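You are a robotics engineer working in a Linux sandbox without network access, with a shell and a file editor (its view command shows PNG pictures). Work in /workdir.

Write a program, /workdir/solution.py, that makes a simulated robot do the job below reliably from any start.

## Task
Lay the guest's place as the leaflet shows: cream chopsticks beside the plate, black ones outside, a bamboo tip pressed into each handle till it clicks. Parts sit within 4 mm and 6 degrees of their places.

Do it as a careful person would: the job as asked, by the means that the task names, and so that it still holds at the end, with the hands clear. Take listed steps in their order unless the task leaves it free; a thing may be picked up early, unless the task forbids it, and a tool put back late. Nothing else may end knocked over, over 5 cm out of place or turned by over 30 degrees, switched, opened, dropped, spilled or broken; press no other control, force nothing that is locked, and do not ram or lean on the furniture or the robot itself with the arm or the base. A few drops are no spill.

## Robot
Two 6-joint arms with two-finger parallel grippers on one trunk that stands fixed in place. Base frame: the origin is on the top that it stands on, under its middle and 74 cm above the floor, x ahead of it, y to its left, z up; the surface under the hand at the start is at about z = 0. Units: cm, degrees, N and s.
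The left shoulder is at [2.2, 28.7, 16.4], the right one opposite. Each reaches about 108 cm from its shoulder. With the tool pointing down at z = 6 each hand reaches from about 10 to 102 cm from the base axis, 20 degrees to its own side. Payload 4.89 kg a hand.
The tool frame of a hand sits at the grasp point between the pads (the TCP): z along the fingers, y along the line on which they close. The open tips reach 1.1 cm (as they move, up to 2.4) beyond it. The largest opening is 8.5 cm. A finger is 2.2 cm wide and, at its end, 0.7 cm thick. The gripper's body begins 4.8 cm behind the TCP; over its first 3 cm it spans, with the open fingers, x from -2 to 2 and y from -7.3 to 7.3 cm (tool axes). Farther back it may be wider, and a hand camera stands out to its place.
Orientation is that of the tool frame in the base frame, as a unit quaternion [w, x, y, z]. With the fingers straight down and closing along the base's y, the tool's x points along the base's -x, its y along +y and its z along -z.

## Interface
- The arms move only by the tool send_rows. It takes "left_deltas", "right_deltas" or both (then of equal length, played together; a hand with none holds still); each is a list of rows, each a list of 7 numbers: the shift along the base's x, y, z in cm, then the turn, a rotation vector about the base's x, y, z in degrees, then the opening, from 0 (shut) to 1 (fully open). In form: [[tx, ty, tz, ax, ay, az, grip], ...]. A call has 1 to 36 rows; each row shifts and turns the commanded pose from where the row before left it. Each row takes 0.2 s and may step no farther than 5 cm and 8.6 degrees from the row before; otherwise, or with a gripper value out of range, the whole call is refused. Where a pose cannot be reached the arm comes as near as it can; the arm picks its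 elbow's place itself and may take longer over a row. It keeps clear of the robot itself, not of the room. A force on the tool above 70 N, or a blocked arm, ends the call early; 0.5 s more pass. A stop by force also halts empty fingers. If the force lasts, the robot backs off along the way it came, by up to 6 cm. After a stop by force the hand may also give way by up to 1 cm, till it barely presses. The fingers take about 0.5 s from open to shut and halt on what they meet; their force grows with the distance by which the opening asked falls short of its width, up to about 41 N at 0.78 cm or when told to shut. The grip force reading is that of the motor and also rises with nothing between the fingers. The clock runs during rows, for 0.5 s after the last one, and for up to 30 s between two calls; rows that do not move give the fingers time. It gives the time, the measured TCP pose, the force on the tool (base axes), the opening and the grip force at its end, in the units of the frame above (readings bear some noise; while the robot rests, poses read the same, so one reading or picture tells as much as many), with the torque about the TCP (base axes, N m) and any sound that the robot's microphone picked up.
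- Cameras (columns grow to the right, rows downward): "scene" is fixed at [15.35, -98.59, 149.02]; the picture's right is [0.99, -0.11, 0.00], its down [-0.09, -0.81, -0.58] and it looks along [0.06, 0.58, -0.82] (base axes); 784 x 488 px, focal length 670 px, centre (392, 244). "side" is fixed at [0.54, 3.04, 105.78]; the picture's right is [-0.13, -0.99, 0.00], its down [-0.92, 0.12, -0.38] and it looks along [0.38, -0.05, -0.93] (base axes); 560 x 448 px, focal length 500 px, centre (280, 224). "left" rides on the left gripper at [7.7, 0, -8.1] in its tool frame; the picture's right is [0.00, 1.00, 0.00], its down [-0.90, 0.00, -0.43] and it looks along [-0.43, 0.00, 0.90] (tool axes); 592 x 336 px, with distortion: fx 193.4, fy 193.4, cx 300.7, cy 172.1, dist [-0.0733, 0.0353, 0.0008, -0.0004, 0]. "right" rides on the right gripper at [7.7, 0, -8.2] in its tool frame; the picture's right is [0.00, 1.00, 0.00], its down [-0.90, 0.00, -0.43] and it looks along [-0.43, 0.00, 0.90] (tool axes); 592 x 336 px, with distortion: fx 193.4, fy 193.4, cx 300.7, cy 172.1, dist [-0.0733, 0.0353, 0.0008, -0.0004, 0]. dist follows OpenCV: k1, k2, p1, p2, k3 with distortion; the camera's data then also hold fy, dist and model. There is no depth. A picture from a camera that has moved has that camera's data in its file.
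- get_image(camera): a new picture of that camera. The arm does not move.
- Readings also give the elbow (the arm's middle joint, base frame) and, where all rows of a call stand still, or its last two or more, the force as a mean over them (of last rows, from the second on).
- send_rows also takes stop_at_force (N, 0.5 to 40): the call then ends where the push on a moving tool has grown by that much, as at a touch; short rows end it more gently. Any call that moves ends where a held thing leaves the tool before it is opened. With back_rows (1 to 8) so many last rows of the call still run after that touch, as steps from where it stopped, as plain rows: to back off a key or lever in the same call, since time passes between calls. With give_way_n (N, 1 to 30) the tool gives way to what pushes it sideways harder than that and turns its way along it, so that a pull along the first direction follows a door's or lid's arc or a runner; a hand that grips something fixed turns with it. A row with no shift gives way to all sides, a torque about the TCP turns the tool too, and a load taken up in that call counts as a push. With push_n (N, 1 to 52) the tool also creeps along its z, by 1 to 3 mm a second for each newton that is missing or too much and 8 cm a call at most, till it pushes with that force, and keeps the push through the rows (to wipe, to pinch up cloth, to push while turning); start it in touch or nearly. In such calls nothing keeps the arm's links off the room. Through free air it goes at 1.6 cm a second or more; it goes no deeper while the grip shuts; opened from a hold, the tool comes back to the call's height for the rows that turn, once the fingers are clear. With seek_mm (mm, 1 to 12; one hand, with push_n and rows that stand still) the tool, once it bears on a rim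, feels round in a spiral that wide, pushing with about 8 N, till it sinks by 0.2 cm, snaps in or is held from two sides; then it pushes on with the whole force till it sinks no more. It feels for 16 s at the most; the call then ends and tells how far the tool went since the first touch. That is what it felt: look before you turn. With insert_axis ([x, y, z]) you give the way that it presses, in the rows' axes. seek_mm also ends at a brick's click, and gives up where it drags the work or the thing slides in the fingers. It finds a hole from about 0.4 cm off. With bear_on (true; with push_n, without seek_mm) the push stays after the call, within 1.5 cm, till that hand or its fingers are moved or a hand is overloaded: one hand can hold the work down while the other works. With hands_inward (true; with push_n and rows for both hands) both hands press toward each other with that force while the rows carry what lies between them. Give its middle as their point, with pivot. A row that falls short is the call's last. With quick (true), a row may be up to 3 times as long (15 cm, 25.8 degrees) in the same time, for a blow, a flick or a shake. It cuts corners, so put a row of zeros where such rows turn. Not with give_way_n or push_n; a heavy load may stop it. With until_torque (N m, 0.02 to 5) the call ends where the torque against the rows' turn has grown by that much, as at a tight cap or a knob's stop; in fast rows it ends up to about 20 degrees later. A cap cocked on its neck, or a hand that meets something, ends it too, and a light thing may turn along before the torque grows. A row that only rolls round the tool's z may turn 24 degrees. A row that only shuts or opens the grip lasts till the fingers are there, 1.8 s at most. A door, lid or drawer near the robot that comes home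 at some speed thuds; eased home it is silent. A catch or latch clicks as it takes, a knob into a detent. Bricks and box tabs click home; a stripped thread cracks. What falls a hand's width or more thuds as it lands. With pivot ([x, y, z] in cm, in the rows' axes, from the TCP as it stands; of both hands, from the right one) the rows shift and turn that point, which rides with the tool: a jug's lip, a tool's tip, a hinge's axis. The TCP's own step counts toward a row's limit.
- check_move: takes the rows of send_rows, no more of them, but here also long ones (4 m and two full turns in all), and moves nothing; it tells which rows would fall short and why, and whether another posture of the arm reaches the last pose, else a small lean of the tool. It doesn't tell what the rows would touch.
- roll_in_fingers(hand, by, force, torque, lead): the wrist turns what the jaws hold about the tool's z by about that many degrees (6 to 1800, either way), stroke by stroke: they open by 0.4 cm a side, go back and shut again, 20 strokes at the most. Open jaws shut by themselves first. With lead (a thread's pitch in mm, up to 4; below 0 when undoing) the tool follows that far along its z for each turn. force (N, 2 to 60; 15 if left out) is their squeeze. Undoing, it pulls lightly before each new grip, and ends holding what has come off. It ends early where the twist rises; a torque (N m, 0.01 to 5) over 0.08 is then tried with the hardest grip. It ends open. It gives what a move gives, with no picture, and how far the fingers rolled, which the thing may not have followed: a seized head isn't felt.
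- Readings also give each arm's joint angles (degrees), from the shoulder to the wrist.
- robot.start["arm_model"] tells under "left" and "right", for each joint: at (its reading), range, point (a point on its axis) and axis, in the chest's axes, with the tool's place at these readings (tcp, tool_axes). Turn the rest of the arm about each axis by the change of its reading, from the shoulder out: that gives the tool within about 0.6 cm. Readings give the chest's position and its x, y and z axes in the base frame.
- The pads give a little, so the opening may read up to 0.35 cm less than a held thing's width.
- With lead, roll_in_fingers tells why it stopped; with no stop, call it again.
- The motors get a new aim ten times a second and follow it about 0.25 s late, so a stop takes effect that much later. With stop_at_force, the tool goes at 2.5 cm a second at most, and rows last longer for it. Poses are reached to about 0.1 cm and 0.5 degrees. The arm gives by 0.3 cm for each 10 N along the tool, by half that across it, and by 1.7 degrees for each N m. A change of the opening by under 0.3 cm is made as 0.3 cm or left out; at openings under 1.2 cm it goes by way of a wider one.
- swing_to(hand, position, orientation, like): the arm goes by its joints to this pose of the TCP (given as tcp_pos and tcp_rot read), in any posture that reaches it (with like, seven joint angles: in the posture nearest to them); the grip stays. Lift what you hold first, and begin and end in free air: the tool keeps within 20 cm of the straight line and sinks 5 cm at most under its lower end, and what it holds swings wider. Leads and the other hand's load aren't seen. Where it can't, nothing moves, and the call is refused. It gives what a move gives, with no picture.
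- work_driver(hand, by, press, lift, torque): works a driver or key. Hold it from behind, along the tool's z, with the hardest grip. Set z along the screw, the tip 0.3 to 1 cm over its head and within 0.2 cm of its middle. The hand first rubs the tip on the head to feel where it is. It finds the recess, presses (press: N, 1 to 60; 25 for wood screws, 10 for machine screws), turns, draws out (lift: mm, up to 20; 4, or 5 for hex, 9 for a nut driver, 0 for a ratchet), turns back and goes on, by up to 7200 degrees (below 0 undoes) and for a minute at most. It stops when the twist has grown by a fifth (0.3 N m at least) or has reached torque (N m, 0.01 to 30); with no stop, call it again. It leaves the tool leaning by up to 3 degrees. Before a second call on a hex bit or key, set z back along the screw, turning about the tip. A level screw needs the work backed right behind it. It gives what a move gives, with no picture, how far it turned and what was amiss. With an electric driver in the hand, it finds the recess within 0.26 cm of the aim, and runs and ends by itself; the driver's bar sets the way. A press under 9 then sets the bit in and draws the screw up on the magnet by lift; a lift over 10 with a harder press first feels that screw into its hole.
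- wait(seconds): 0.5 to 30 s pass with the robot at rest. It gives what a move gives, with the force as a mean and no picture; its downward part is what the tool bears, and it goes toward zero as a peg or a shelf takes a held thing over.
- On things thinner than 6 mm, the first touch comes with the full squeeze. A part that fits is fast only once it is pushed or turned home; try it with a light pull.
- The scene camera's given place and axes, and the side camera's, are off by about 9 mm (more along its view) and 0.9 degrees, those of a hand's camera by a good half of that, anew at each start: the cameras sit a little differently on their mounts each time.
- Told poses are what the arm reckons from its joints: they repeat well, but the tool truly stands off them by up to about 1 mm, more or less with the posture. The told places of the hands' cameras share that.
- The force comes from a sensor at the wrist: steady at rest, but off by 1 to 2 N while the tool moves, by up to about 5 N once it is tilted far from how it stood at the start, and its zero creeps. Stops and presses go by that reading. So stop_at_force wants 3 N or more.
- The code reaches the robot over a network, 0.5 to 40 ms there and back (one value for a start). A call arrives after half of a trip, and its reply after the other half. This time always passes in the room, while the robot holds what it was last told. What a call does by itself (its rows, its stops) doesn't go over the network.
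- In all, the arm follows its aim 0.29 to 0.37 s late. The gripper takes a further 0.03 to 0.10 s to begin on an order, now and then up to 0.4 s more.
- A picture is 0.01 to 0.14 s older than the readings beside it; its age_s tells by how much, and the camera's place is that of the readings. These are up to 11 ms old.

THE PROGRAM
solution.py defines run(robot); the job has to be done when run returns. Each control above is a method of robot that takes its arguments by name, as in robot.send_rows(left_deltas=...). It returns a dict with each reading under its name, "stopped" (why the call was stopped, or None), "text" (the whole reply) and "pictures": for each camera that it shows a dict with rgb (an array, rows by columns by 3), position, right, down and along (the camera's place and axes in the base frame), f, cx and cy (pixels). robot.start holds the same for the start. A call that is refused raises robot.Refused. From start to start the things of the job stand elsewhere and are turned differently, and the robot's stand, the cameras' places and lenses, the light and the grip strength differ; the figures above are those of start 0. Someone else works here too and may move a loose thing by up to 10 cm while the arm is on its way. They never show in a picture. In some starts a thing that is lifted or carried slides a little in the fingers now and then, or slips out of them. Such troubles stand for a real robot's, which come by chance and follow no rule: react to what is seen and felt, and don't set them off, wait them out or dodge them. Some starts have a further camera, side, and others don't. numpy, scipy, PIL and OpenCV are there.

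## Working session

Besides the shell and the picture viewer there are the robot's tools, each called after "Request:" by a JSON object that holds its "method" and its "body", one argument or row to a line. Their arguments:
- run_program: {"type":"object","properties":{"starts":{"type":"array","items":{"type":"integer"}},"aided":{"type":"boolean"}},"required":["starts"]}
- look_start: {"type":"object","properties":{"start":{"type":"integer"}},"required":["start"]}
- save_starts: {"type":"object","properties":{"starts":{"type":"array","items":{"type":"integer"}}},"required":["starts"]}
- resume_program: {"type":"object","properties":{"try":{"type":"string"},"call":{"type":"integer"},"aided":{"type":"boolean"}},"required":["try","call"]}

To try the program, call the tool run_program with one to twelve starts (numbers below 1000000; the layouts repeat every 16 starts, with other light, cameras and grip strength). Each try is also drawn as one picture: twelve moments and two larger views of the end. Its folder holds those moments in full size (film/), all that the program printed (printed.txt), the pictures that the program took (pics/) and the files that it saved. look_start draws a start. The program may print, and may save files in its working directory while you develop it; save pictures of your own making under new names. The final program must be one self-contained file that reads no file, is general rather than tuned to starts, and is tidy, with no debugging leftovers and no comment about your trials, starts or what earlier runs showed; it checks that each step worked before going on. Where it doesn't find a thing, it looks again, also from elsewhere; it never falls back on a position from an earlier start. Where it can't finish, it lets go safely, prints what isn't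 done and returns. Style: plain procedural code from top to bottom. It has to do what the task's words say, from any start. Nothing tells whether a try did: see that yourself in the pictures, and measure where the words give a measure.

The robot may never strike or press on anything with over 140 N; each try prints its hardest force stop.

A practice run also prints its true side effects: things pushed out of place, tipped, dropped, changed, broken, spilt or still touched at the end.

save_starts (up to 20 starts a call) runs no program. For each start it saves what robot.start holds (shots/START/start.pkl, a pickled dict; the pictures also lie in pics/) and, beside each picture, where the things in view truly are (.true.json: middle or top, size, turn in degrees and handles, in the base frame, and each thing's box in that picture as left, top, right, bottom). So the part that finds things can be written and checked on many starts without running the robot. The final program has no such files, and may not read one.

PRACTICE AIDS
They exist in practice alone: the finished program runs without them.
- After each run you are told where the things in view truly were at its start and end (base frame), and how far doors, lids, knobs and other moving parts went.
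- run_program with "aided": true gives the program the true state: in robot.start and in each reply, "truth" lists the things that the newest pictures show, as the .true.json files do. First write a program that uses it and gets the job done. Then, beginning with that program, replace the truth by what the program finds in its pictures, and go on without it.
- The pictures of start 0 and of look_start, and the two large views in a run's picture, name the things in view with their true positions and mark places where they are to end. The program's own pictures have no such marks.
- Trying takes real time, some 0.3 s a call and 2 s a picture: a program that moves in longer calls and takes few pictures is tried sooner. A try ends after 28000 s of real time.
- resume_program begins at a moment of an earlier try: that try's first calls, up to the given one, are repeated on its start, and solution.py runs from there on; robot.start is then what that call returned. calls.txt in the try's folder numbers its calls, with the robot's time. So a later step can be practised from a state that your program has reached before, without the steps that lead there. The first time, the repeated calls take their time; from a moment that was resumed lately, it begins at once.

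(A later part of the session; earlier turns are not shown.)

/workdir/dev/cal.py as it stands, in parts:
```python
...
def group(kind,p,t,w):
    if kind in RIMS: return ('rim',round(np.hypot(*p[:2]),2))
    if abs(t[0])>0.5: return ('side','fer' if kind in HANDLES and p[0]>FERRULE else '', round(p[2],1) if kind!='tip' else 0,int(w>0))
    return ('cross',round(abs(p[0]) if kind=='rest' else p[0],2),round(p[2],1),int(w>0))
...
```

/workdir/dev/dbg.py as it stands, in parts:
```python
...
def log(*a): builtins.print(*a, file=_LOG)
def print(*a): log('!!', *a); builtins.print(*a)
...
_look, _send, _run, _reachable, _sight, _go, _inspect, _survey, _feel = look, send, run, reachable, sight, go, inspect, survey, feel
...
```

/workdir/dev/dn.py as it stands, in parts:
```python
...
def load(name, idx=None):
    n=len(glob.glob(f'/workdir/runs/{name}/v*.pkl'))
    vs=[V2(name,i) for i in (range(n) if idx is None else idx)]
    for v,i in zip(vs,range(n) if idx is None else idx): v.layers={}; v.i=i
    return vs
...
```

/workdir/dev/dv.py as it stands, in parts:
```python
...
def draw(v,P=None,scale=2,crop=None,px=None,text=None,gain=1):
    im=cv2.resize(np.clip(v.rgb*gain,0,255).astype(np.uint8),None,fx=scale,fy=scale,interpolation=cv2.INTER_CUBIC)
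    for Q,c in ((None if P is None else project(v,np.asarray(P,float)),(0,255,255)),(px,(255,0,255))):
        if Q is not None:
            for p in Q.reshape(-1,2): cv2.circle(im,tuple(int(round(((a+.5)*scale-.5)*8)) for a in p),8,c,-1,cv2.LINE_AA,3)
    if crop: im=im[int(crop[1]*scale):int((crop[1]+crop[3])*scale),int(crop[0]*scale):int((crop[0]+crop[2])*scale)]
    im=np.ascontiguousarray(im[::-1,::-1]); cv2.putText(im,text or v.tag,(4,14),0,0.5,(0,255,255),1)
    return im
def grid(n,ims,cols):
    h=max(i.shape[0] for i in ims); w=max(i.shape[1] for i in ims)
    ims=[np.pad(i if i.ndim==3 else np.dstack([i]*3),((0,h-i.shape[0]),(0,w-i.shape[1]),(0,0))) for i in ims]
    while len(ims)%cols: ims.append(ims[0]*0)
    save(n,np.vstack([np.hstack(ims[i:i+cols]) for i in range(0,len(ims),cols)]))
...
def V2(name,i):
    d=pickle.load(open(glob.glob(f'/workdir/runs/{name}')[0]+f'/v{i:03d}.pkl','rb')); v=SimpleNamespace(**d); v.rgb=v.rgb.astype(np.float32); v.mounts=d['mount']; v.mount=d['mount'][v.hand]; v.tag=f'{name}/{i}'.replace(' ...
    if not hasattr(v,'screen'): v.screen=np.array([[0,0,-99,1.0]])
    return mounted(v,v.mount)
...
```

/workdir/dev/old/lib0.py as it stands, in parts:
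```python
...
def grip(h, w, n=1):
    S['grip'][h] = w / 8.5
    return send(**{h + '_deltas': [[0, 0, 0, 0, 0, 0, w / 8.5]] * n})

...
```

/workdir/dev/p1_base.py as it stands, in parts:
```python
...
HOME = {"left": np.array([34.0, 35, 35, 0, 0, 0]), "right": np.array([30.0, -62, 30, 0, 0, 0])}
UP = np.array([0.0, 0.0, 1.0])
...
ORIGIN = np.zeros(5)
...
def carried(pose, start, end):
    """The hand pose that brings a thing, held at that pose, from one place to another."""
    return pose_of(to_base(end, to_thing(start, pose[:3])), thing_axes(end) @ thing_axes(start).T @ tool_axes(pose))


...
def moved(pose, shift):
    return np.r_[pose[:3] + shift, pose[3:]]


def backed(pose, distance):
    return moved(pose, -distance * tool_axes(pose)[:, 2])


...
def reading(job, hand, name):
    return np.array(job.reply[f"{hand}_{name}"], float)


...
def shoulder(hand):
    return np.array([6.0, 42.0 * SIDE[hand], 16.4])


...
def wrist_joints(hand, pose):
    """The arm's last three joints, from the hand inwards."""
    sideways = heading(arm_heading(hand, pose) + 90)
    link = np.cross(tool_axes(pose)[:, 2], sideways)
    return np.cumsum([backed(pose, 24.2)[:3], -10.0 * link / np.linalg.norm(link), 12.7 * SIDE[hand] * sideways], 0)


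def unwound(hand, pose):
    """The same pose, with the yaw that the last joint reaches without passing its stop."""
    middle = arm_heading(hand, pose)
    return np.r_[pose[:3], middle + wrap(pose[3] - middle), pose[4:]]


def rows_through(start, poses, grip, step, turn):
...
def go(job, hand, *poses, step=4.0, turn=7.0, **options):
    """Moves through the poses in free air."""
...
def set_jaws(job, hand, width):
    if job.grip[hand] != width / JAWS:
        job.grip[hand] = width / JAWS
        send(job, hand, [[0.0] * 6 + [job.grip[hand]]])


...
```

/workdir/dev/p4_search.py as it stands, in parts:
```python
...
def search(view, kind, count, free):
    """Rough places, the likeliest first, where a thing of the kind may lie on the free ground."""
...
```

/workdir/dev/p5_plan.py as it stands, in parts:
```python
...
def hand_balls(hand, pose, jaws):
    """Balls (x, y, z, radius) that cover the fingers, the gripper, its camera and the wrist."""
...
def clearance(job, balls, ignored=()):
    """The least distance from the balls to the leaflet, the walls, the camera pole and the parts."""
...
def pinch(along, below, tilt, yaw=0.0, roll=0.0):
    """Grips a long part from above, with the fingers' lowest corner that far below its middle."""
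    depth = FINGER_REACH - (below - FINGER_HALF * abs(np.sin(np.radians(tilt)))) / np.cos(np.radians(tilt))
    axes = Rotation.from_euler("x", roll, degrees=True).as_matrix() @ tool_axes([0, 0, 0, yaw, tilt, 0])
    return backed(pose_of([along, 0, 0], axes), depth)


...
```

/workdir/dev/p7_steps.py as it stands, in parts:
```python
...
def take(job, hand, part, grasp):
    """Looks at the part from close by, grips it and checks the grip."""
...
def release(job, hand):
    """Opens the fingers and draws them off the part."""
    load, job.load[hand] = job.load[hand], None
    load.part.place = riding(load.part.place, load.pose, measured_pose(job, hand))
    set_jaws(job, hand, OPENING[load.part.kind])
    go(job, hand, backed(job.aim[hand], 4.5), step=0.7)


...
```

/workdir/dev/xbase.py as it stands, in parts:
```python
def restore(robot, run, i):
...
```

```bash
cd /workdir/dev; python3 - <<'E'
import pickle,glob,numpy as np
for run in ('024_start12',):
  last=None
  for f in sorted(glob.glob(f'/workdir/runs/{run}/v*.pkl'))[:40]:
    d=pickle.load(open(f,'rb'))
    c=[(t['name'][-6:],t['centre'],t['yaw']) for t in d['truth'] if 'cup' in t['name'] or 'rest' in t['name']]
    if c!=last: print(f[-8:],d['t'],c); last=c
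E
grep -v 'miss\|\[v0\|stock' ../runs/024_start12/log.txt | cut -c1-200 | head -30
python3 - <<'E'
exec(open('/workdir/dev/dv.py').read())
vs=[V2('028_start12',i) for i in (20,26)]
grid('a',[draw(v,scale=2,gain=1.3) for v in vs],1)
print(vs[0].pose)
E
```

```text
v000.pkl 8.8 [('k rest', [19.8, 43.7, 1.4], -91.0), ('ss cup', [24.4, 32.6, 3.1], -91.0)]
== survey t 4.6
get_image keys ['stopped', 'text', 'taken', 'truth', 'pictures']
   board [ 32.08   3.41   1.   -90.05   0.  ] mount {'left': array([-0.31,  0.13, -0.28, -0.07,  0.03,  0.01]), 'right': array([-0.26, -0.32, -0.05,  0.12,  0.29,  0.14])} cpu 34 leaf [55.94  3.65 13.
== lay chopstick rest [19.77 43.79  1.4  88.79  0.  ] t 66.3
   unreach ['plan_carry', 'carry'] {'right': array([ 38., -10.,  13., -90.,  25.,   0.])} right hand would fall short: row 2, 3 (row 2: the arm would meet the other arm; short by 7.3 cm and 0.0 degree
   unreach ['plan_carry', 'carry'] {'right': array([ 38.,  -7.,  13., -90.,  25.,   0.])} right hand would fall short: row 2, 3 (row 2: the arm would meet the other arm; short by 9.8 cm and 0.0 degree
   unreach ['plan_carry', 'carry'] {'right': array([38.,  1., 13., 90., 25.,  0.])} right hand would fall short: row 2, 3 (row 2: the arm would meet the other arm; short by 7.3 cm and 0.0 degree
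   unreach ['plan_carry', 'carry'] {'right': array([ 38., -13.,  13., -90.,  25.,   0.])} right hand would fall short: row 2 (row 2: the arm would meet the robot's body; short by 0.3 cm and 0.0 degree
   unreach ['plan_carry', 'carry'] {'right': array([38., -3., 13., 90., 25.,  0.])} right hand would fall short: row 2, 3, 4 (row 2: the arm would meet the other arm; short by 9.8 cm and 0.0 deg
   unreach ['plan_carry', 'carry'] {'right': array([ 38.,  -9.,  13., -90.,  33.,  -0.])} right hand would fall short: row 2, 3 (row 2: the arm would meet the other arm; short by 8.8 cm and 0.0 degree
   unreach ['plan_carry', 'carry'] {'right': array([38.,  4., 13., 90., 25.,  0.])} right hand would fall short: row 2 (row 2: the arm would meet the robot's body; short by 0.3 cm and 0.0 degree
   unreach ['plan_carry', 'carry'] {'right': array([38., -1., 13., 90., 33.,  0.])} right hand would fall short: row 2, 3, 4 (row 2: the arm would meet the other arm; short by 8.8 cm and 0.0 deg
   unreach ['plan_carry', 'carry'] {'right': array([ 38.,  -7.,  14., -90.,   8.,   0.])} right hand would fall short: row 2, 3 (row 2: the arm would meet the other arm; short by 9.2 cm and 0.0 degree
   unreach ['plan_carry', 'carry'] {'right': array([38., -3., 14., 90.,  8.,  0.])} right hand would fall short: row 2, 3, 4 (row 2: the arm would meet the other arm; short by 9.2 cm and 0.0 deg
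!! Setback: no hand can take the chopstick rest.
== survey t 105.5
   board [ 32.26   3.29   1.   -90.88   0.  ] mount {'left': array([-0.31,  0.13, -0.28, -0.07,  0.03,  0.01]), 'right': array([-0.26, -0.32, -0.05,  0.12,  0.29,  0.14])} cpu 3 leaf [55.94  3.65 13.1
== lay chopstick rest [19.75 43.82  1.4  88.75  0.  ] t 141.6
   unreach ['plan_carry', 'carry'] {'right': array([ 38., -10.,  13., -91.,  25.,   0.])} right hand would fall short: row 2, 3 (row 2: the arm would meet the other arm; short by 7.5 cm and 0.0 degree
   unreach ['plan_carry', 'carry'] {'right': array([ 38.,  -7.,  13., -91.,  25.,   0.])} right hand would fall short: row 2, 3 (row 2: the arm would meet the other arm; short by 10.1 cm and 0.0 degre
   unreach ['plan_carry', 'carry'] {'right': array([38.,  0., 13., 89., 25.,  0.])} right hand would fall short: row 2, 3 (row 2: the arm would meet the other arm; short by 7.5 cm and 0.0 degree
   unreach ['plan_carry', 'carry'] {'right': array([ 37., -13.,  13., -91.,  25.,   0.])} right hand would fall short: row 2 (row 2: the arm would meet the robot's body; short by 0.5 cm and 0.0 degree
   unreach ['plan_carry', 'carry'] {'right': array([38., -3., 13., 89., 25.,  0.])} right hand would fall short: row 2, 3, 4 (row 2: the arm would meet the other arm; short by 10.1 cm and 0.0 de
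   unreach ['plan_carry', 'carry'] {'right': array([ 38.,  -9.,  13., -91.,  33.,   0.])} right hand would fall short: row 2, 3 (row 2: the arm would meet the other arm; short by 9.0 cm and 0.0 degree
   unreach ['plan_carry', 'carry'] {'right': array([38.,  4., 13., 89., 25.,  0.])} right hand would fall short: row 2 (row 2: the arm would meet the robot's body; short by 0.5 cm and 0.0 degree
   unreach ['plan_carry', 'carry'] {'right': array([38., -1., 13., 89., 33.,  0.])} right hand would fall short: row 2, 3, 4 (row 2: the arm would meet the other arm; short by 9.0 cm and 0.0 deg
   unreach ['plan_carry', 'carry'] {'right': array([ 38.,  -7.,  14., -91.,   8.,   0.])} right hand would fall short: row 2, 3 (row 2: the arm would meet the other arm; short by 9.4 cm and 0.0 degree
   unreach ['plan_carry', 'carry'] {'right': array([38., -3., 14., 89.,  8., -0.])} right hand would fall short: row 2, 3, 4 (row 2: the arm would meet the other arm; short by 9.4 cm and 0.0 deg
!! Setback: no hand can take the chopstick rest.
== survey t 152.3
[ 19.54  37.5    7.9  -91.41  24.67   0.02]
```

View /workdir/view/a.png

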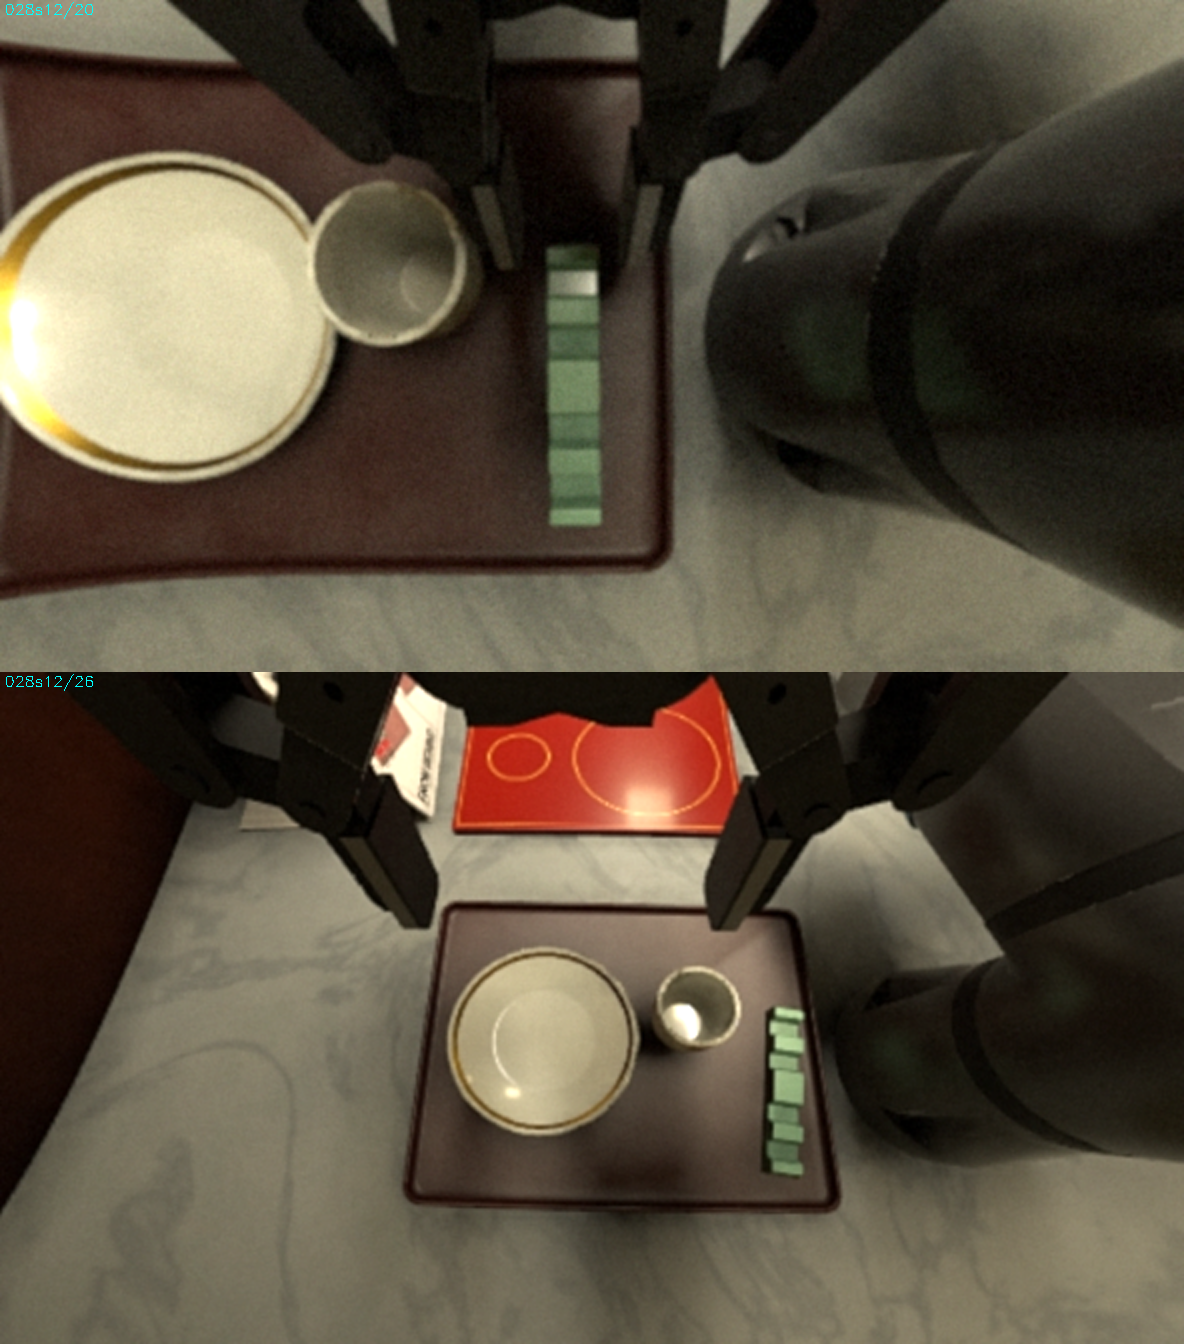

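```bash
cd /workdir/runs/028_start12; sed -n 64,77p calls.txt | cut -c1-200; ls film; ls; python3 - <<'E'
import cv2,glob,numpy as np
fs=sorted(glob.glob('film/*.png')+glob.glob('film/*.jpg'))
ims=[cv2.imread(f) for f in fs[3:6]]
print(ims[0].shape)
h,w=ims[0].shape[:2]
cv2.imwrite('/workdir/view/a.png',np.hstack([cv2.resize(i[:int(h*.65),int(w*.15):int(w*.7)],None,fx=1.2,fy=1.2) for i in ims]))
E
```

```text
64 70.3 s check_move
65 72.0 s send_rows
66 72.0 s get_image
67 102.0 s check_move
68 104.9 s send_rows
69 106.2 s send_rows
70 106.2 s check_move
71 106.3 s check_move
72 106.3 s check_move
73 106.3 s check_move
74 106.5 s check_move
75 111.9 s send_rows
76 112.0 s get_image
77 112.9 s send_rows
00_0s.png
01_20s.png
02_39s.png
03_59s.png
04_102s.png
05_130s.png
06_149s.png
07_180s.png
08_217s.png
09_253s.png
10_300s.png
11_327s.png
calls.txt
film
film.png
log.txt
pics
printed.txt
solution.py
v000.pkl
v001.pkl
v002.pkl
v003.pkl
v004.pkl
v005.pkl
v006.pkl
v007.pkl
v008.pkl
v009.pkl
v010.pkl
v011.pkl
v012.pkl
v013.pkl
v014.pkl
v015.pkl
v016.pkl
v017.pkl
v018.pkl
v019.pkl
v020.pkl
v021.pkl
v022.pkl
v023.pkl
v024.pkl
v025.pkl
v026.pkl
v027.pkl
v028.pkl
v029.pkl
v030.pkl
v031.pkl
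v032.pkl
v033.pkl
v034.pkl
v035.pkl
v036.pkl
v037.pkl
v038.pkl
v039.pkl
v040.pkl
v041.pkl
v042.pkl
v043.pkl
v044.pkl
v045.pkl
v046.pkl
v047.pkl
v048.pkl
v049.pkl
v050.pkl
v051.pkl
v052.pkl
v053.pkl
v054.pkl
v055.pkl
v056.pkl
v057.pkl
v058.pkl
v059.pkl
v060.pkl
v061.pkl
v062.pkl
v063.pkl
v064.pkl
(400, 640, 3)
```

View /workdir/view/a.png

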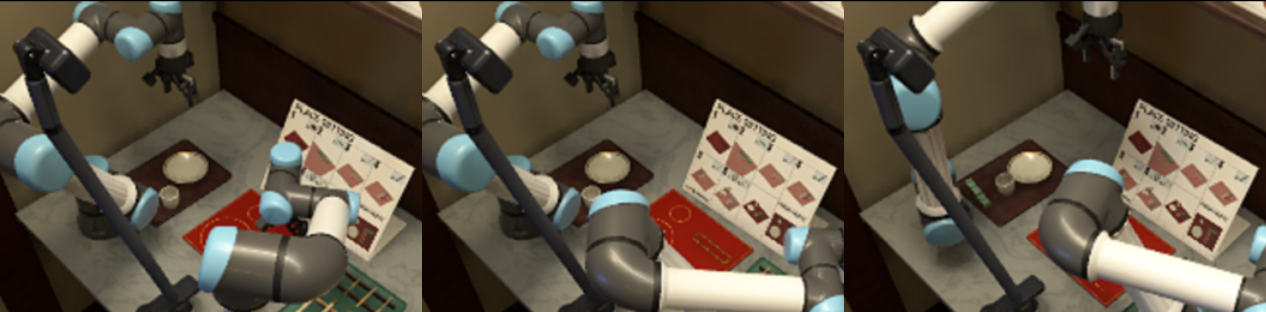

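```bash
cd /workdir/dev; cat > t30.py <<'E'
exec(open('/workdir/dev/dv.py').read())
a,b=V2('028_start12',19),V2('028_start12',20)
print(a.aim,b.aim)
cup=np.array([24.4,32.6,3.1,0,0])
job=SimpleNamespace(fixtures=[],parts=[SimpleNamespace(place=cup,kind='cup')])
for k in np.linspace(0.8,1,11):
    p=a.aim+(b.aim-a.aim)*k
    print(round(k,2),p,round(clearance(job,hand_balls('right',p,3.2)),2))
E
python3 t30.py
cat > t31.py <<'E'
import pickle,glob,numpy as np,sys
for run in sorted(glob.glob('/workdir/runs/'+sys.argv[1])):
    last=None; held=set()
    for f in sorted(glob.glob(run+'/v*.pkl')):
        d=pickle.load(open(f,'rb'))
        T=[(t['name'],np.array(t['centre']),t.get('yaw')) for t in d['truth'] if 'centre' in t]
        if last is None: last=[]
        for n,c,y in T:
            same=[e for e in last if e[0]==n]
            if same and min(np.linalg.norm(e[1]-c) for e in same)>0.8 and any(k in n for k in('cup','plate','rest','board','tray','leaflet','napkin')):
                e=min(same,key=lambda e:np.linalg.norm(e[1]-c))
                if np.linalg.norm(e[1]-c)<11 and abs(e[1][2]-c[2])<0.25: print(run[-11:],f[-8:-4],d['t'],d['by'],n,e[1],c,e[2],y)
        last=[e for e in last if e[0] not in [t[0] for t in T]]+T
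E
python3 t31.py '02[0-8]_*' | cut -c1-200 | head -30
```

```text
[ 34.07 -46.07  20.84 -89.88   8.01  -0.03] [ 19.58  37.53   7.85 -91.28  24.84   0.01]
0.8 [ 22.48  20.81  10.45 -91.    21.47   0.  ] 7.85
0.82 [ 22.19  22.48  10.19 -91.03  21.81   0.  ] 6.22
0.84 [ 21.9   24.15   9.93 -91.05  22.14   0.01] 4.64
0.86 [ 21.61  25.82   9.67 -91.08  22.48   0.01] 3.17
0.88 [ 21.32  27.5    9.41 -91.11  22.82   0.01] 2.0
0.9 [ 21.03  29.17   9.15 -91.14  23.15   0.01] 1.18
0.92 [ 20.74  30.84   8.89 -91.17  23.49   0.01] 0.67
0.94 [ 20.45  32.51   8.63 -91.19  23.83   0.01] 0.41
0.96 [ 20.16  34.18   8.37 -91.22  24.16   0.01] 0.15
0.98 [ 19.87  35.86   8.11 -91.25  24.5    0.01] 1.08
1.0 [ 19.58  37.53   7.85 -91.28  24.84   0.01] 2.25
/021_start1 v036 233.9 ['set_down', 'lay'] chopstick rest [39.7  3.1  3.9] [37.7  3.6  3.8] -13.0 -13.0
/021_start1 v053 348.3 ['set_down', 'lay'] chopstick rest [39.5  3.2  3.8] [37.6  3.5  3.8] -13.0 -13.0
/021_start7 v020 129.4 ['set_down', 'lay'] chopstick rest [21.9  5.5  3.9] [20.   5.8  3.8] -11.0 -11.0
/021_start7 v034 220.1 ['set_down', 'lay'] chopstick rest [21.8  5.3  3.9] [19.7  5.8  3.8] -11.0 -11.0
028_start12 v020 111.9 ['take', 'carry', 'lay'] handleless cup [24.4 32.6  3.1] [26.1 38.8  3.1] -91.0 -97.0
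028_start12 v021 132.2 ['find_board', 'survey'] chopstick rest [19.8 43.7  1.4] [18.8 43.9  1.4] -91.0 -99.0
```

```bash
cd /workdir/dev; cat xk.sh; cat xbase.py; python3 - <<'E'
import pickle
L=pickle.load(open('layouts.pkl','rb'))
print(type(L), (list(L.items())[0] if isinstance(L,dict) else L[0]))
E
for s in 5 6 8 9 11 13 15; do grep -m1 'plan' ../runs/028_start$s/log.txt | cut -c1-100;  grep -m1 '   plan' ../runs/028_start$s/log.txt | cut -c1-100; done; grep -h "feel .*\['take'\].*True" ../runs/02[348]_*/log.txt | cut -c1-120
```

```text
#!/bin/bash
cd /workdir/dev; f=$1; shift; cat p[0-9]_*.py dbg.py xbase.py $f > ../solution.py; for a in "$@"; do echo "$a" >> ../solution.py; done

def restore(robot, run, i):
    d = pickle.load(open(f'/workdir/runs/{run}/v{i:03d}.pkl', 'rb'))
    job = SimpleNamespace(robot=robot, reply=robot.start, parts=list_parts(), board=d['board'], covered=set(d['covered']), fixtures=[], table=None,
                          heard_click=False, aim={}, grip=dict.fromkeys(HANDS, 1.0), load=dict.fromkeys(HANDS), mount=d['mount'], grey=dict.fromkeys(HANDS, d['grey']))
    for p, (_, _, place) in zip(job.parts, d['parts']): p.place = place
    for hand in HANDS:
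        job.aim[hand] = measured_pose(job, hand); job.grip[hand] = float(reading(job, hand, 'width')) / JAWS
        if d['load'][hand]:
            part = next(p for p in job.parts if p.name == d['load'][hand][0]); part.place = d['load'][hand][2]
            job.load[hand] = SimpleNamespace(part=part, pose=job.aim[hand], home=job.aim[hand]); job.grip[hand] = 0.0
    _JOB[0] = job
    return job
def _verdict(job): pass
def true_of(job, part):
    truth = job.robot.get_image(camera='right').get('truth')
    return min((tplace(t) for t in truth if kind_of(t['name']) == part.kind), key=lambda t: np.linalg.norm(t[:3] - part.place[:3]))
<class 'dict'> (0, [{'name': 'lacquer place board', 'centre': [30.2, 3.4, 0.7], 'size': [34.0, 28.0, 1.4], 'yaw': -86.0, 'tilt': 0, 'foot_top_z': [0.0, 1.4], 'box': [407, -311, 1002, 17]}, {'name': 'chopstick rest', 'centre': [26.2, 43.2, 1.4], 'size': [12.4, 2.2, 1.8], 'yaw': -93.0, 'tilt': 0, 'foot_top_z': [0.5, 2.3]}, {'name': 'bone plate', 'centre': [43.0, 39.0, 1.7], 'size': [14.0, 14.0, 2.4], 'yaw': -93.0, 'tilt': 0, 'foot_top_z': [0.5, 2.9], 'box': [952, -353, 1414, -29]}, {'name': 'handleless cup', 'centre': [30.4, 32.0, 3.1], 'size': [5.6, 5.5, 5.2], 'yaw': -93.0, 'tilt': 0, 'foot_top_z': [0.5, 5.7]}, {'name': 'cream chopstick handle', 'centre': [25.9, -22.2, 2.2], 'size': [0.9, 0.9, 16.5], 'yaw': -87.0, 'tilt': 90, 'foot_top_z': [1.7, 2.6]}, {'name': 'cream chopstick handle', 'centre': [26.2, -27.2, 2.2], 'size': [0.9, 0.9, 16.5], 'yaw': -87.0, 'tilt': 90, 'foot_top_z': [1.7, 2.6]}, {'name': 'black chopstick handle', 'centre': [26.4, -32.2, 2.2], 'size': [0.9, 0.9, 16.5], 'yaw': -87.0, 'tilt': 90, 'foot_top_z': [1.7, 2.6]}, {'name': 'black chopstick handle', 'centre': [26.7, -37.2, 2.2], 'size': [0.9, 0.9, 16.5], 'yaw': -87.0, 'tilt':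 90, 'foot_top_z': [1.7, 2.6]}, {'name': 'bamboo tip', 'centre': [41.0, -21.5, 2.0], 'size': [0.7, 0.7, 8.7], 'yaw': -87.0, 'tilt': 90, 'foot_top_z': [1.6, 2.4], 'box': [356, -73, 365, 13]}, {'name': 'bamboo tip', 'centre': [41.3, -26.5, 2.0], 'size': [0.7, 0.7, 8.7], 'yaw': -87.0, 'tilt': 90, 'foot_top_z': [1.6, 2.4], 'box': [323, -69, 328, 15]}, {'name': 'bamboo tip', 'centre': [41.5, -31.4, 2.0], 'size': [0.7, 0.7, 8.7], 'yaw': -87.0, 'tilt': 90, 'foot_top_z': [1.6, 2.4], 'box': [288, -66, 294, 17]}, {'name': 'bamboo tip', 'centre': [41.8, -36.5, 2.0], 'size': [0.7, 0.7, 8.7], 'yaw': -87.0, 'tilt': 90, 'foot_top_z': [1.6, 2.4], 'box': [251, -63, 262, 19]}, {'name': 'place setting leaflet', 'centre': [58.6, 3.5, 13.3], 'size': [42.0, 19.3, 26.5], 'yaw': -90.0, 'tilt': 0, 'foot_top_z': [0.0, 26.5], 'box': [359, -97, 1248, 237]}, {'name': 'china tray', 'centre': [37.0, 39.4, 0.7], 'size': [24.0, 31.0, 1.3], 'yaw': -93.0, 'tilt': 0, 'foot_top_z': [0.0, 1.3], 'box': [695, -527, 1540, 49]}, {'name': 'chopstick tray', 'centre': [32.2, -29.4, 1.1], 'size': [24.0, 31.0, 2.3], 'yaw': -87.0, 'tilt': 0, 'foot_top_z': [0.0, 2.3], 'box': [214, -96, 399, 37]}])
   plan ('right', array([ -1.08,   0.  ,   2.32, 180.  ,  25.  ,   0.  ]), 180)
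   plan ('right', array([ -1.08,   0.  ,   2.32, 180.  ,  25.  ,   0.  ]), 180)
   plan ('right', array([ -1.08,   0.  ,   2.32, 180.  ,  25.  ,   0.  ]), 180)
   plan ('right', array([ -1.08,   0.  ,   2.32, 180.  ,  25.  ,   0.  ]), 180)
   plan ('right', array([ -1.08,   0.  ,   2.32, 180.  ,  25.  ,   0.  ]), 180)
   plan ('right', array([ -1.08,   0.  ,   2.32, 180.  ,  25.  ,   0.  ]), 180)
   plan ('right', array([ -1.08,   0.  ,   2.32, 180.  ,  25.  ,   0.  ]), 180)
   plan ('right', array([ -1.08,   0.  ,   2.32, 180.  ,  25.  ,   0.  ]), 180)
   plan ('right', array([ -1.08,   0.  ,   2.32, 180.  ,  25.  ,   0.  ]), 180)
   plan ('right', array([ -1.08,   0.  ,   2.32, 180.  ,  25.  ,   0.  ]), 180)
   plan ('right', array([ -1.08,   0.  ,   2.32, 180.  ,  25.  ,   0.  ]), 180)
   plan ('right', array([ -1.08,   0.  ,   2.32, 180.  ,  25.  ,   0.  ]), 180)
   plan ('right', array([ -1.08,   0.  ,   2.32, 180.  ,  25.  ,   0.  ]), 180)
   plan ('right', array([ -1.08,   0.  ,   2.32, 180.  ,  25.  ,   0.  ]), 180)
     feel left ['take'] asked 3.98 went 3.76 aside [-0.06  0.07  0.12] True [0.  1.2 0.3]
     feel left ['take'] asked 4.00 went 3.75 aside [0.01 0.07 0.08] True [ 0.7  1.3 -0.4]
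     feel left ['take'] asked 4.02 went 3.61 aside [ 0.01 -0.02 -0.04] True [-1.3  2.2  1.3]
     feel left ['take'] asked 3.99 went 3.72 aside [0.03 0.07 0.07] True [-1.6  2.4  0.8]
     feel left ['take'] asked 3.99 went 3.77 aside [-0.05  0.08  0.12] True [-2.   2.4  1.8]
     feel right ['take'] asked 4.02 went 3.33 aside [-0.02 -0.05  0.  ] True [-0.4 -0.2  1. ]
     feel right ['take'] asked 4.01 went 3.21 aside [ 0.02  0.02 -0.  ] True [-0.1  0.   1.2]
     feel right ['take'] asked 4.03 went 3.26 aside [ 0.02  0.04 -0.  ] True [0.  0.  0.7]
     feel right ['take'] asked 4.00 went 3.33 aside [-0.03  0.03 -0.  ] True [1.1 0.  0.5]
     feel right ['take'] asked 4.00 went 3.26 aside [ 0.05  0.01 -0.  ] True [ 1.1 -0.1  0.9]
     feel right ['take'] asked 4.00 went 2.94 aside [ 0.11  0.03 -0.04] True [1.5 0.4 0.6]
     feel right ['take'] asked 4.01 went 2.92 aside [ 0.02 -0.05 -0.01] True [1.3 0.3 0.1]
     feel right ['take'] asked 4.03 went 3.42 aside [-0.01  0.07  0.03] True [ 1.3 -0.6  1.6]
```

```bash
cd /workdir/dev; python3 - <<'E'
import pickle
L=pickle.load(open('layouts.pkl','rb'))
for k,ts in sorted(L.items()):
    print(k,[(t['name'][-5:],t['centre'][:2],t['yaw']) for t in ts if any(n in t['name'] for n in('rest','cup','board','china'))])
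E
grep -H "feel right.*\['take'\].*True" ../runs/02[348]_*/log.txt | cut -c1-120
cat > x3.py <<'E'
import re
def short(job, hand, path):
    rows = rows_through(job.aim[hand], [unwound(hand, p) for p in path], job.grip[hand], 100.0, 60.0)
    t = job.robot.check_move(**{f'{hand}_deltas': rows})['text']
    return t
def minx(job, y, z, yaw, tilt, lean):
    xs = np.arange(24, 13.9, -0.5)
    base = [np.array([34, y, 14, yaw, tilt, lean]), np.array([25, y, z, yaw, tilt, lean])]
    n = len(rows_through(job.aim['right'], [unwound('right', p) for p in base], 0.3, 100.0, 60.0))
    t = short(job, 'right', base + [np.array([x, y, z, yaw, tilt, lean]) for x in xs])
    m = re.search(r'row (\d+)', t)
    if 'every row' in t: return '<14  '
    k = int(m.group(1)) - n - 1
    return ('>24 ' if k < 0 else '%4.1f' % xs[k]) + ('o' if 'other arm' in t else 'b' if 'body' in t else '?')
def _run(robot):
    job = restore(robot, '028_start12', 19)
    for parked in ([40, 10, 55, 0, 0, 0], [25, -5, 60, 0, 0, 0], [50, 40, 62, 0, 0, 0]):
        go(job, 'left', np.array(parked, float))
        log('parked', parked, reading(job, 'left', 'elbow'))
        for yaw, tilt, lean in [(-90, 8, 0), (-90, 25, 0), (-90, 35, 0), (-90, 45, 0), (-90, 25, 10), (-90, 25, -10), (-90, 25, 18), (-90, 25, -18), (90, -8, 0), (90, -25, 0), (90, 25, 0), (-99, 25, 0), (-81, 25, 0)]:
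            log(yaw, tilt, lean, [minx(job, y, 3.7, yaw, tilt, lean) for y in (32, 35, 38, 41, 44, 47)])
    go(job, 'left', np.array([40, 10, 55, 0, 0, 0.]))
    end = np.array([19.58, 37.53, 7.85, -91.28, 24.84, 0])
    def cup(): return [t['centre'] for t in job.robot.get_image(camera='right')['truth'] if 'cup' in t['name']]
    log(cup())
    go(job, 'right', np.r_[30, 30, 22, end[3:]]); log(cup())
    for z in (18, 14, 11, 9, 7.85):
        go(job, 'right', np.r_[end[:2], z, end[3:]]); log(z, cup())
E
./xk.sh x3.py
```

```text
0 [('board', [30.2, 3.4], -86.0), (' rest', [26.2, 43.2], -93.0), ('s cup', [30.4, 32.0], -93.0), (' tray', [37.0, 39.4], -93.0)]
1 [('board', [30.3, -0.5], -13.0), (' rest', [28.5, 39.3], -97.0), ('s cup', [31.9, 27.8], -97.0), (' tray', [39.0, 34.9], -97.0)]
2 [('board', [37.6, 9.5], -90.0), (' rest', [25.4, 44.8], -88.0), ('s cup', [30.6, 34.0], -88.0), (' tray', [36.5, 42.0], -88.0)]
3 [('board', [32.2, 3.7], -91.0), (' rest', [24.0, 40.5], -84.0), ('s cup', [29.8, 30.1], -84.0), (' tray', [35.2, 38.4], -84.0)]
4 [('board', [31.0, 4.3], -92.0), (' rest', [23.6, 42.5], -91.0), ('s cup', [28.3, 31.4], -91.0)]
5 [('board', [33.0, 2.5], -91.0), (' rest', [20.5, 37.2], -87.0), ('s cup', [25.9, 26.5], -87.0), (' tray', [31.6, 34.6], -87.0)]
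6 [('board', [37.2, 3.3], -94.0), (' rest', [25.7, 41.5], -88.0), ('s cup', [31.0, 30.8], -88.0)]
7 [('board', [31.0, 9.2], 169.0), (' rest', [26.2, 46.3], -94.0), ('s cup', [30.2, 35.0], -94.0), (' tray', [36.9, 42.3], -94.0)]
8 [('board', [32.6, 3.8], -88.0), (' rest', [23.8, 43.0], -90.0), ('s cup', [28.6, 32.0], -90.0), (' tray', [34.8, 39.8], -90.0)]
9 [('board', [32.6, 8.5], -90.0), (' rest', [23.6, 48.5], -96.0), ('s cup', [27.2, 37.0], -96.0), (' tray', [34.2, 44.1], -96.0)]
10 [('board', [35.1, -1.6], -95.0), (' rest', [24.6, 35.2], -91.0), ('s cup', [29.2, 24.1], -91.0), (' tray', [35.5, 31.7], -91.0)]
11 [('board', [32.3, 3.3], -89.0), (' rest', [23.7, 41.2], -83.0), ('s cup', [29.8, 30.9], -83.0), (' tray', [35.0, 39.4], -83.0)]
12 [('board', [32.2, 3.3], -90.0), (' rest', [19.8, 43.7], -91.0), ('s cup', [24.4, 32.6], -91.0)]
13 [('board', [32.6, 3.5], -90.0), (' rest', [19.5, 38.9], -89.0), ('s cup', [24.6, 28.0], -89.0), (' tray', [30.6, 36.0], -89.0)]
14 [('board', [30.5, -1.2], 86.0), (' rest', [25.5, 36.4], -88.0), ('s cup', [30.7, 25.6], -88.0), (' tray', [36.6, 33.7], -88.0)]
15 [('board', [32.9, 4.4], -88.0), (' rest', [23.2, 43.2], -96.0), ('s cup', [26.8, 31.8], -96.0), (' tray', [33.8, 38.9], -96.0)]
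../runs/024_start5/log.txt:     feel right ['take'] asked 4.02 went 3.33 aside [-0.02 -0.05  0.  ] True [-0.4 -0.2  1. ]
../runs/024_start5/log.txt:     feel right ['take'] asked 4.01 went 3.21 aside [ 0.02  0.02 -0.  ] True [-0.1  0.   1.2]
../runs/024_start5/log.txt:     feel right ['take'] asked 4.03 went 3.26 aside [ 0.02  0.04 -0.  ] True [0.  0.  0.7]
../runs/024_start6/log.txt:     feel right ['take'] asked 4.00 went 3.33 aside [-0.03  0.03 -0.  ] True [1.1 0.  0.5]
../runs/024_start6/log.txt:     feel right ['take'] asked 4.00 went 3.26 aside [ 0.05  0.01 -0.  ] True [ 1.1 -0.1  0.9]
../runs/024_start6/log.txt:     feel right ['take'] asked 4.00 went 2.94 aside [ 0.11  0.03 -0.04] True [1.5 0.4 0.6]
../runs/024_start6/log.txt:     feel right ['take'] asked 4.01 went 2.92 aside [ 0.02 -0.05 -0.01] True [1.3 0.3 0.1]
../runs/028_start12/log.txt:     feel right ['take'] asked 4.03 went 3.42 aside [-0.01  0.07  0.03] True [ 1.3 -0.6  1.6
```

Request:
{"method": "resume_program", "body": {
  "try": "028_start12",
  "call": 74,
  "aided": true
}}

```text
start 12: the program ran to its end; ended at 106 s after 1 calls; force stops 0; side effects: none; picture: runs/029_start12/film.png
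truly, at the start (base frame, cm): lacquer place board middle [32.2, 3.3, 0.7], turned -90.0 degrees; chopstick rest middle [19.8, 43.7, 1.4], turned -91.0 degrees; bone plate middle [36.8, 40.2, 1.7], turned -91.0 degrees; handleless cup middle [24.4, 32.6, 3.1], turned -91.0 degrees; cream chopstick handle middle [24.5, -22.0, 2.2], turned -88.0 degrees; cream chopstick handle middle [24.7, -27.0, 2.2], turned -88.0 degrees; black chopstick handle middle [24.9, -32.0, 2.2], turned -88.0 degrees; black chopstick handle middle [25.0, -37.0, 2.2], turned -88.0 degrees; bamboo tip middle [39.6, -21.6, 2.0], turned -88.0 degrees; bamboo tip middle [39.8, -26.6, 2.0], turned -88.0 degrees; bamboo tip middle [39.9, -31.5, 2.0], turned -88.0 degrees; bamboo tip middle [40.1, -36.6, 2.0], turned -88.0 degrees; place setting leaflet middle [59.0, -2.0, 13.3], turned -87.0 degrees
truly, at the end (base frame, cm): lacquer place board middle [32.2, 3.3, 0.7], turned -90.0 degrees; chopstick rest middle [19.8, 43.7, 1.4], turned -91.0 degrees; bone plate middle [36.8, 40.2, 1.7], turned -91.0 degrees; handleless cup middle [24.4, 32.6, 3.1], turned -91.0 degrees; cream chopstick handle middle [24.5, -22.0, 2.2], turned -88.0 degrees; cream chopstick handle middle [24.7, -27.0, 2.2], turned -88.0 degrees; black chopstick handle middle [24.9, -32.0, 2.2], turned -88.0 degrees; black chopstick handle middle [25.0, -37.0, 2.2], turned -88.0 degrees; bamboo tip middle [39.6, -21.6, 2.0], turned -88.0 degrees; bamboo tip middle [39.8, -26.6, 2.0], turned -88.0 degrees; bamboo tip middle [39.9, -31.5, 2.0], turned -88.0 degrees; bamboo tip middle [40.1, -36.6, 2.0], turned -88.0 degrees; chopstick tray middle [30.7, -29.4, 1.1], turned -88.0 degrees; hot pot leaflet middle [62.9, -12.0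, 89.3], turned -90.0 degrees
^^^^^^^^^^^^^^^^^^^
  File "solution.py", line 221, in go
    stopped = any(send(job, hand, rows[k:k + 36], **options) for k in range(0, len(rows), 36))
  File "solution.py", line 221, in <genexpr>
    stopped = any(send(job, hand, rows[k:k + 36], **options) for k in range(0, len(rows), 36))
                  ~~~~^^^^^^^^^^^^^^^^^^^^^^^^^^^^^^^^^^^^^^
  File "solution.py", line 1326, in send
    s = _send(job, hand, rows, **o)
  File "solution.py", line 210, in send
    raise Setback(f"a move of the {hand} hand was refused") from refusal
<run_path>.Setback: a move of the left hand was refused

calls {'send_rows': 1} real 0 cpu 1
```

```bash
cd /workdir/dev; sed -i "s|job.grip\[hand\] = float(reading(job, hand, 'width')) / JAWS|job.grip[hand] = min(1.0, float(reading(job, hand, 'width')) / JAWS)|" xbase.py; ./xk.sh x3.py
```

```text
(no output)
```

Request:
{"method": "resume_program", "body": {
  "try": "028_start12",
  "call": 74,
  "aided": true
}}

```text
start 12: the program ran to its end; ended at 114 s after 159 calls; force stops 1, the hardest at 70 N; side effects: none; picture: runs/030_start12/film.png
truly, at the start (base frame, cm): lacquer place board middle [32.2, 3.3, 0.7], turned -90.0 degrees; chopstick rest middle [19.8, 43.7, 1.4], turned -91.0 degrees; bone plate middle [36.8, 40.2, 1.7], turned -91.0 degrees; handleless cup middle [24.4, 32.6, 3.1], turned -91.0 degrees; cream chopstick handle middle [24.5, -22.0, 2.2], turned -88.0 degrees; cream chopstick handle middle [24.7, -27.0, 2.2], turned -88.0 degrees; black chopstick handle middle [24.9, -32.0, 2.2], turned -88.0 degrees; black chopstick handle middle [25.0, -37.0, 2.2], turned -88.0 degrees; bamboo tip middle [39.6, -21.6, 2.0], turned -88.0 degrees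; bamboo tip middle [39.8, -26.6, 2.0], turned -88.0 degrees; bamboo tip middle [39.9, -31.5, 2.0], turned -88.0 degrees; bamboo tip middle [40.1, -36.6, 2.0], turned -88.0 degrees; place setting leaflet middle [59.0, -2.0, 13.3], turned -87.0 degrees
truly, at the end (base frame, cm): lacquer place board middle [32.2, 3.3, 0.7], turned -90.0 degrees; chopstick rest middle [19.8, 43.7, 1.4], turned -91.0 degrees; bone plate middle [36.8, 40.2, 1.7], turned -91.0 degrees; handleless cup middle [24.4, 32.6, 3.1], turned -91.0 degrees; cream chopstick handle middle [24.5, -22.0, 2.2], turned -88.0 degrees; cream chopstick handle middle [24.7, -27.0, 2.2], turned -88.0 degrees; black chopstick handle middle [24.9, -32.0, 2.2], turned -88.0 degrees; black chopstick handle middle [25.0, -37.0, 2.2], turned -88.0 degrees; bamboo tip middle [39.6, -21.6, 2.0], turned -88.0 degrees; bamboo tip middle [39.8, -26.6, 2.0], turned -88.0 degrees; bamboo tip middle [39.9, -31.5, 2.0], turned -88.0 degrees; bamboo tip middle [40.1, -36.6, 2.0], turned -88.0 degrees; chopstick tray middle [30.7, -29.4, 1.1], turned -88.0 degrees
Traceback (most recent call last):
  File "solution.py", line 1368, in run
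    try: _run(spy)
         ~~~~^^^^^
  File "solution.py", line 1407, in _run
    go(job, 'left', np.array(parked, float))
    ~~^^^^^^^^^^^^^^^^^^^^^^^^^^^^^^^^^^^^^^
  File "solution.py", line 1331, in go
    try: _go(job, hand, *poses, **o)
         ~~~^^^^^^^^^^^^^^^^^^^^^^^^
  File "solution.py", line 225, in go
    raise Setback(f"the {hand} hand was held up on its way")
<run_path>.Setback: the left hand was held up on its way

calls {'send_rows': 3, 'check_move': 156} real 105 cpu 2
```

```bash
cd /workdir/runs; grep -v miss 030_start12/log.txt | cut -c1-160
```

```text
parked [40, 10, 55, 0, 0, 0] [ 6.81 40.81 58.9 ]
-90 8 0 ['15.0o', '18.5b', '18.5b', '20.5b', '21.0b', '22.5b']
-90 25 0 ['<14  ', '17.5b', '18.5b', '20.0b', '21.0b', '21.0b']
-90 35 0 ['<14  ', '17.5b', '18.5b', '20.0b', '21.0b', '21.5b']
-90 45 0 ['14.0b', '17.0b', '18.5b', '19.5b', '21.0b', '22.0b']
-90 25 10 ['15.0o', '19.0b', '20.0b', '21.5b', '22.0b', '22.5b']
-90 25 -10 ['<14  ', '17.0b', '18.0b', '19.5b', '20.0b', '20.0b']
-90 25 18 ['16.5o', '20.0b', '21.5b', '22.5b', '23.5b', '>24 b']
-90 25 -18 ['14.0b', '16.5b', '17.0b', '19.0b', '19.5b', '19.5b']
90 -8 0 ['15.0b', '18.5b', '18.5b', '20.5b', '21.0b', '22.5b']
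90 -25 0 ['<14  ', '17.5b', '18.5b', '20.0b', '21.0b', '21.0b']
90 25 0 ['20.5b', '>24 ?', '>24 ?', '>24 ?', '>24 ?', '>24 ?']
-99 25 0 ['14.5b', '18.0b', '19.0b', '20.5b', '21.5b', '21.0b']
-81 25 0 ['<14  ', '17.0b', '18.5b', '19.5b', '20.5b', '20.5b']
parked [25, -5, 60, 0, 0, 0] [11.39 33.7  57.71]
-90 8 0 ['15.0b', '18.5b', '18.5b', '20.5b', '21.0b', '22.5b']
-90 25 0 ['<14  ', '17.5b', '18.5b', '20.0b', '21.0b', '21.0b']
-90 35 0 ['<14  ', '17.5b', '18.5b', '20.0b', '21.0b', '21.5b']
-90 45 0 ['14.0b', '17.0b', '18.5b', '19.5b', '21.0b', '22.0b']
-90 25 10 ['14.5o', '19.0b', '20.0b', '21.5b', '22.0b', '22.5b']
-90 25 -10 ['<14  ', '17.0b', '18.0b', '19.5b', '20.0b', '20.0b']
-90 25 18 ['16.0o', '20.0b', '21.5b', '22.5b', '23.5b', '>24 b']
-90 25 -18 ['14.0b', '16.5b', '17.0b', '19.0b', '19.5b', '19.5b']
90 -8 0 ['15.0b', '18.5b', '18.5b', '20.5b', '21.0b', '22.5b']
90 -25 0 ['<14  ', '17.5b', '18.5b', '20.0b', '21.0b', '21.0b']
90 25 0 ['20.5b', '>24 ?', '>24 ?', '>24 ?', '>24 ?', '>24 ?']
-99 25 0 ['14.5b', '18.0b', '19.0b', '20.5b', '21.5b', '21.0b']
-81 25 0 ['<14  ', '17.0b', '18.5b', '19.5b', '20.5b', '20.5b']
  >> 113.9 left  : stops so far: 1, the hardest at 70 N | stopped in row 13 (left hand): the force on the tool passed its limit at 70 N (the readings are from a
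!! Traceback (most recent call last):
  File "solution.py", line 1368, in run
    try: _run(spy)
         ~~~~^^^^^
  File "solution.py", line 1407, in _run
    go(job, 'left', np.array(parked, float))
    ~~^^^^^^^^^^^^^^^^^^^^^^^^^^^^^^^^^^^^^^
  File "solution.py", line 1331, in go
    try: _go(job, hand, *poses, **o)
         ~~~^^^^^^^^^^^^^^^^^^^^^^^^
  File "solution.py", line 225, in go
    raise Setback(f"the {hand} hand was held up on its way")
<run_path>.Setback: the left hand was held up on its way

!! calls {'send_rows': 3, 'check_move': 156} real 105 cpu 2
```

```bash
cd /workdir/dev; cat > x4.py <<'E'
import re
def _run(robot):
    job = restore(robot, '028_start12', 19)
    end = np.array([19.58, 37.53, 7.85, -91.28, 24.84, 0])
    def cup(): return [(t['centre'], t['yaw']) for t in job.robot.get_image(camera='right')['truth'] if 'cup' in t['name'] or 'k rest' in t['name']]
    log(cup())
    go(job, 'right', np.r_[30, 30, 22, end[3:]]); log(cup())
    for z in (18, 14, 11, 9, 7.85):
        go(job, 'right', np.r_[end[:2], z, end[3:]]); log(z, cup())
    part = job.parts[0]; grasp = pinch(-3.2, 0.35, 25, 180)
    try: take(job, 'right', part, grasp)
    except Setback as e: log(e)
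    log(reading(job, 'right', 'width'), cup())
    release(job, 'right'); log(cup())
    go(job, 'right', np.r_[30, 30, 22, end[3:]], np.r_[34, -30, 25, end[3:]], HOME['right'])
    set_jaws(job, 'left', 3.2)
    go(job, 'left', HOME['left'])
    for x, y in ((19.5, 41), (19.5, 44), (19.5, 48), (18.5, 44)):
        place = np.array([x, y, 1.4, 90, 0]); out = []
        for along in (0, 3.2, 5.4):
            for tilt, yaw in ((25, 0), (35, 0), (45, 0), (55, 0)):
                for roll in (0, 12):
                    p = carried(pinch(along, 0.35, tilt, yaw, roll), ORIGIN, place)
                    ok = _reachable(job, left=[np.r_[38, 50, 25, p[3:]], backed(p, 10), p, moved(p, 2 * UP)])
                    if ok: out.append((along, tilt, roll, round(np.linalg.norm(wrist_joints('left', p)[2] - shoulder('left')))))
        log(x, y, out)
E
./xk.sh x4.py
```

```text
(no output)
```

Request:
{"method": "resume_program", "body": {
  "try": "028_start12",
  "call": 74,
  "aided": true
}}

```text
start 12: the program ran to its end; ended at 117 s after 13 calls; force stops 0; side effects: none; picture: runs/031_start12/film.png
truly, at the start (base frame, cm): lacquer place board middle [32.2, 3.3, 0.7], turned -90.0 degrees; chopstick rest middle [19.8, 43.7, 1.4], turned -91.0 degrees; bone plate middle [36.8, 40.2, 1.7], turned -91.0 degrees; handleless cup middle [24.4, 32.6, 3.1], turned -91.0 degrees; cream chopstick handle middle [24.5, -22.0, 2.2], turned -88.0 degrees; cream chopstick handle middle [24.7, -27.0, 2.2], turned -88.0 degrees; black chopstick handle middle [24.9, -32.0, 2.2], turned -88.0 degrees; black chopstick handle middle [25.0, -37.0, 2.2], turned -88.0 degrees; bamboo tip middle [39.6, -21.6, 2.0], turned -88.0 degrees; bamboo tip middle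 [39.8, -26.6, 2.0], turned -88.0 degrees; bamboo tip middle [39.9, -31.5, 2.0], turned -88.0 degrees; bamboo tip middle [40.1, -36.6, 2.0], turned -88.0 degrees; place setting leaflet middle [59.0, -2.0, 13.3], turned -87.0 degrees
truly, at the end (base frame, cm): lacquer place board middle [32.2, 3.3, 0.7], turned -90.0 degrees; chopstick rest middle [19.8, 43.7, 1.4], turned -91.0 degrees; bone plate middle [36.8, 40.2, 1.7], turned -91.0 degrees; handleless cup middle [26.1, 38.8, 3.1], turned -97.0 degrees; cream chopstick handle middle [24.5, -22.0, 2.2], turned -88.0 degrees; cream chopstick handle middle [24.7, -27.0, 2.2], turned -88.0 degrees; black chopstick handle middle [24.9, -32.0, 2.2], turned -88.0 degrees; black chopstick handle middle [25.0, -37.0, 2.2], turned -88.0 degrees; bamboo tip middle [39.6, -21.6, 2.0], turned -88.0 degrees; bamboo tip middle [39.8, -26.6, 2.0], turned -88.0 degrees; bamboo tip middle [39.9, -31.5, 2.0], turned -88.0 degrees; bamboo tip middle [40.1, -36.6, 2.0], turned -88.0 degrees; china tray middle [30.8, 40.3, 0.7], turned -91.0 degrees; hot pot leaflet middle [62.9, -12.0, 89.3], turned -90.0 degrees
^^^^^^^^
  File "solution.py", line 127, in carried
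    return pose_of(to_base(end, to_thing(start, pose[:3])), thing_axes(end) @ thing_axes(start).T @ tool_axes(pose))
                   ~~~~~~~^^^^^^^^^^^^^^^^^^^^^^^^^^^^^^^^
  File "solution.py", line 110, in to_base
    return np.asarray(points, float) @ thing_axes(place).T + place[:3]
                                       ~~~~~~~~~~^^^^^^^
  File "solution.py", line 105, in thing_axes
    along, left = heading(place[3], place[4]), heading(place[3] + 90)
                          ~~~~~^^^
TypeError: 'NoneType' object is not subscriptable

calls {'get_image': 7, 'send_rows': 6} real 17 cpu 1
```

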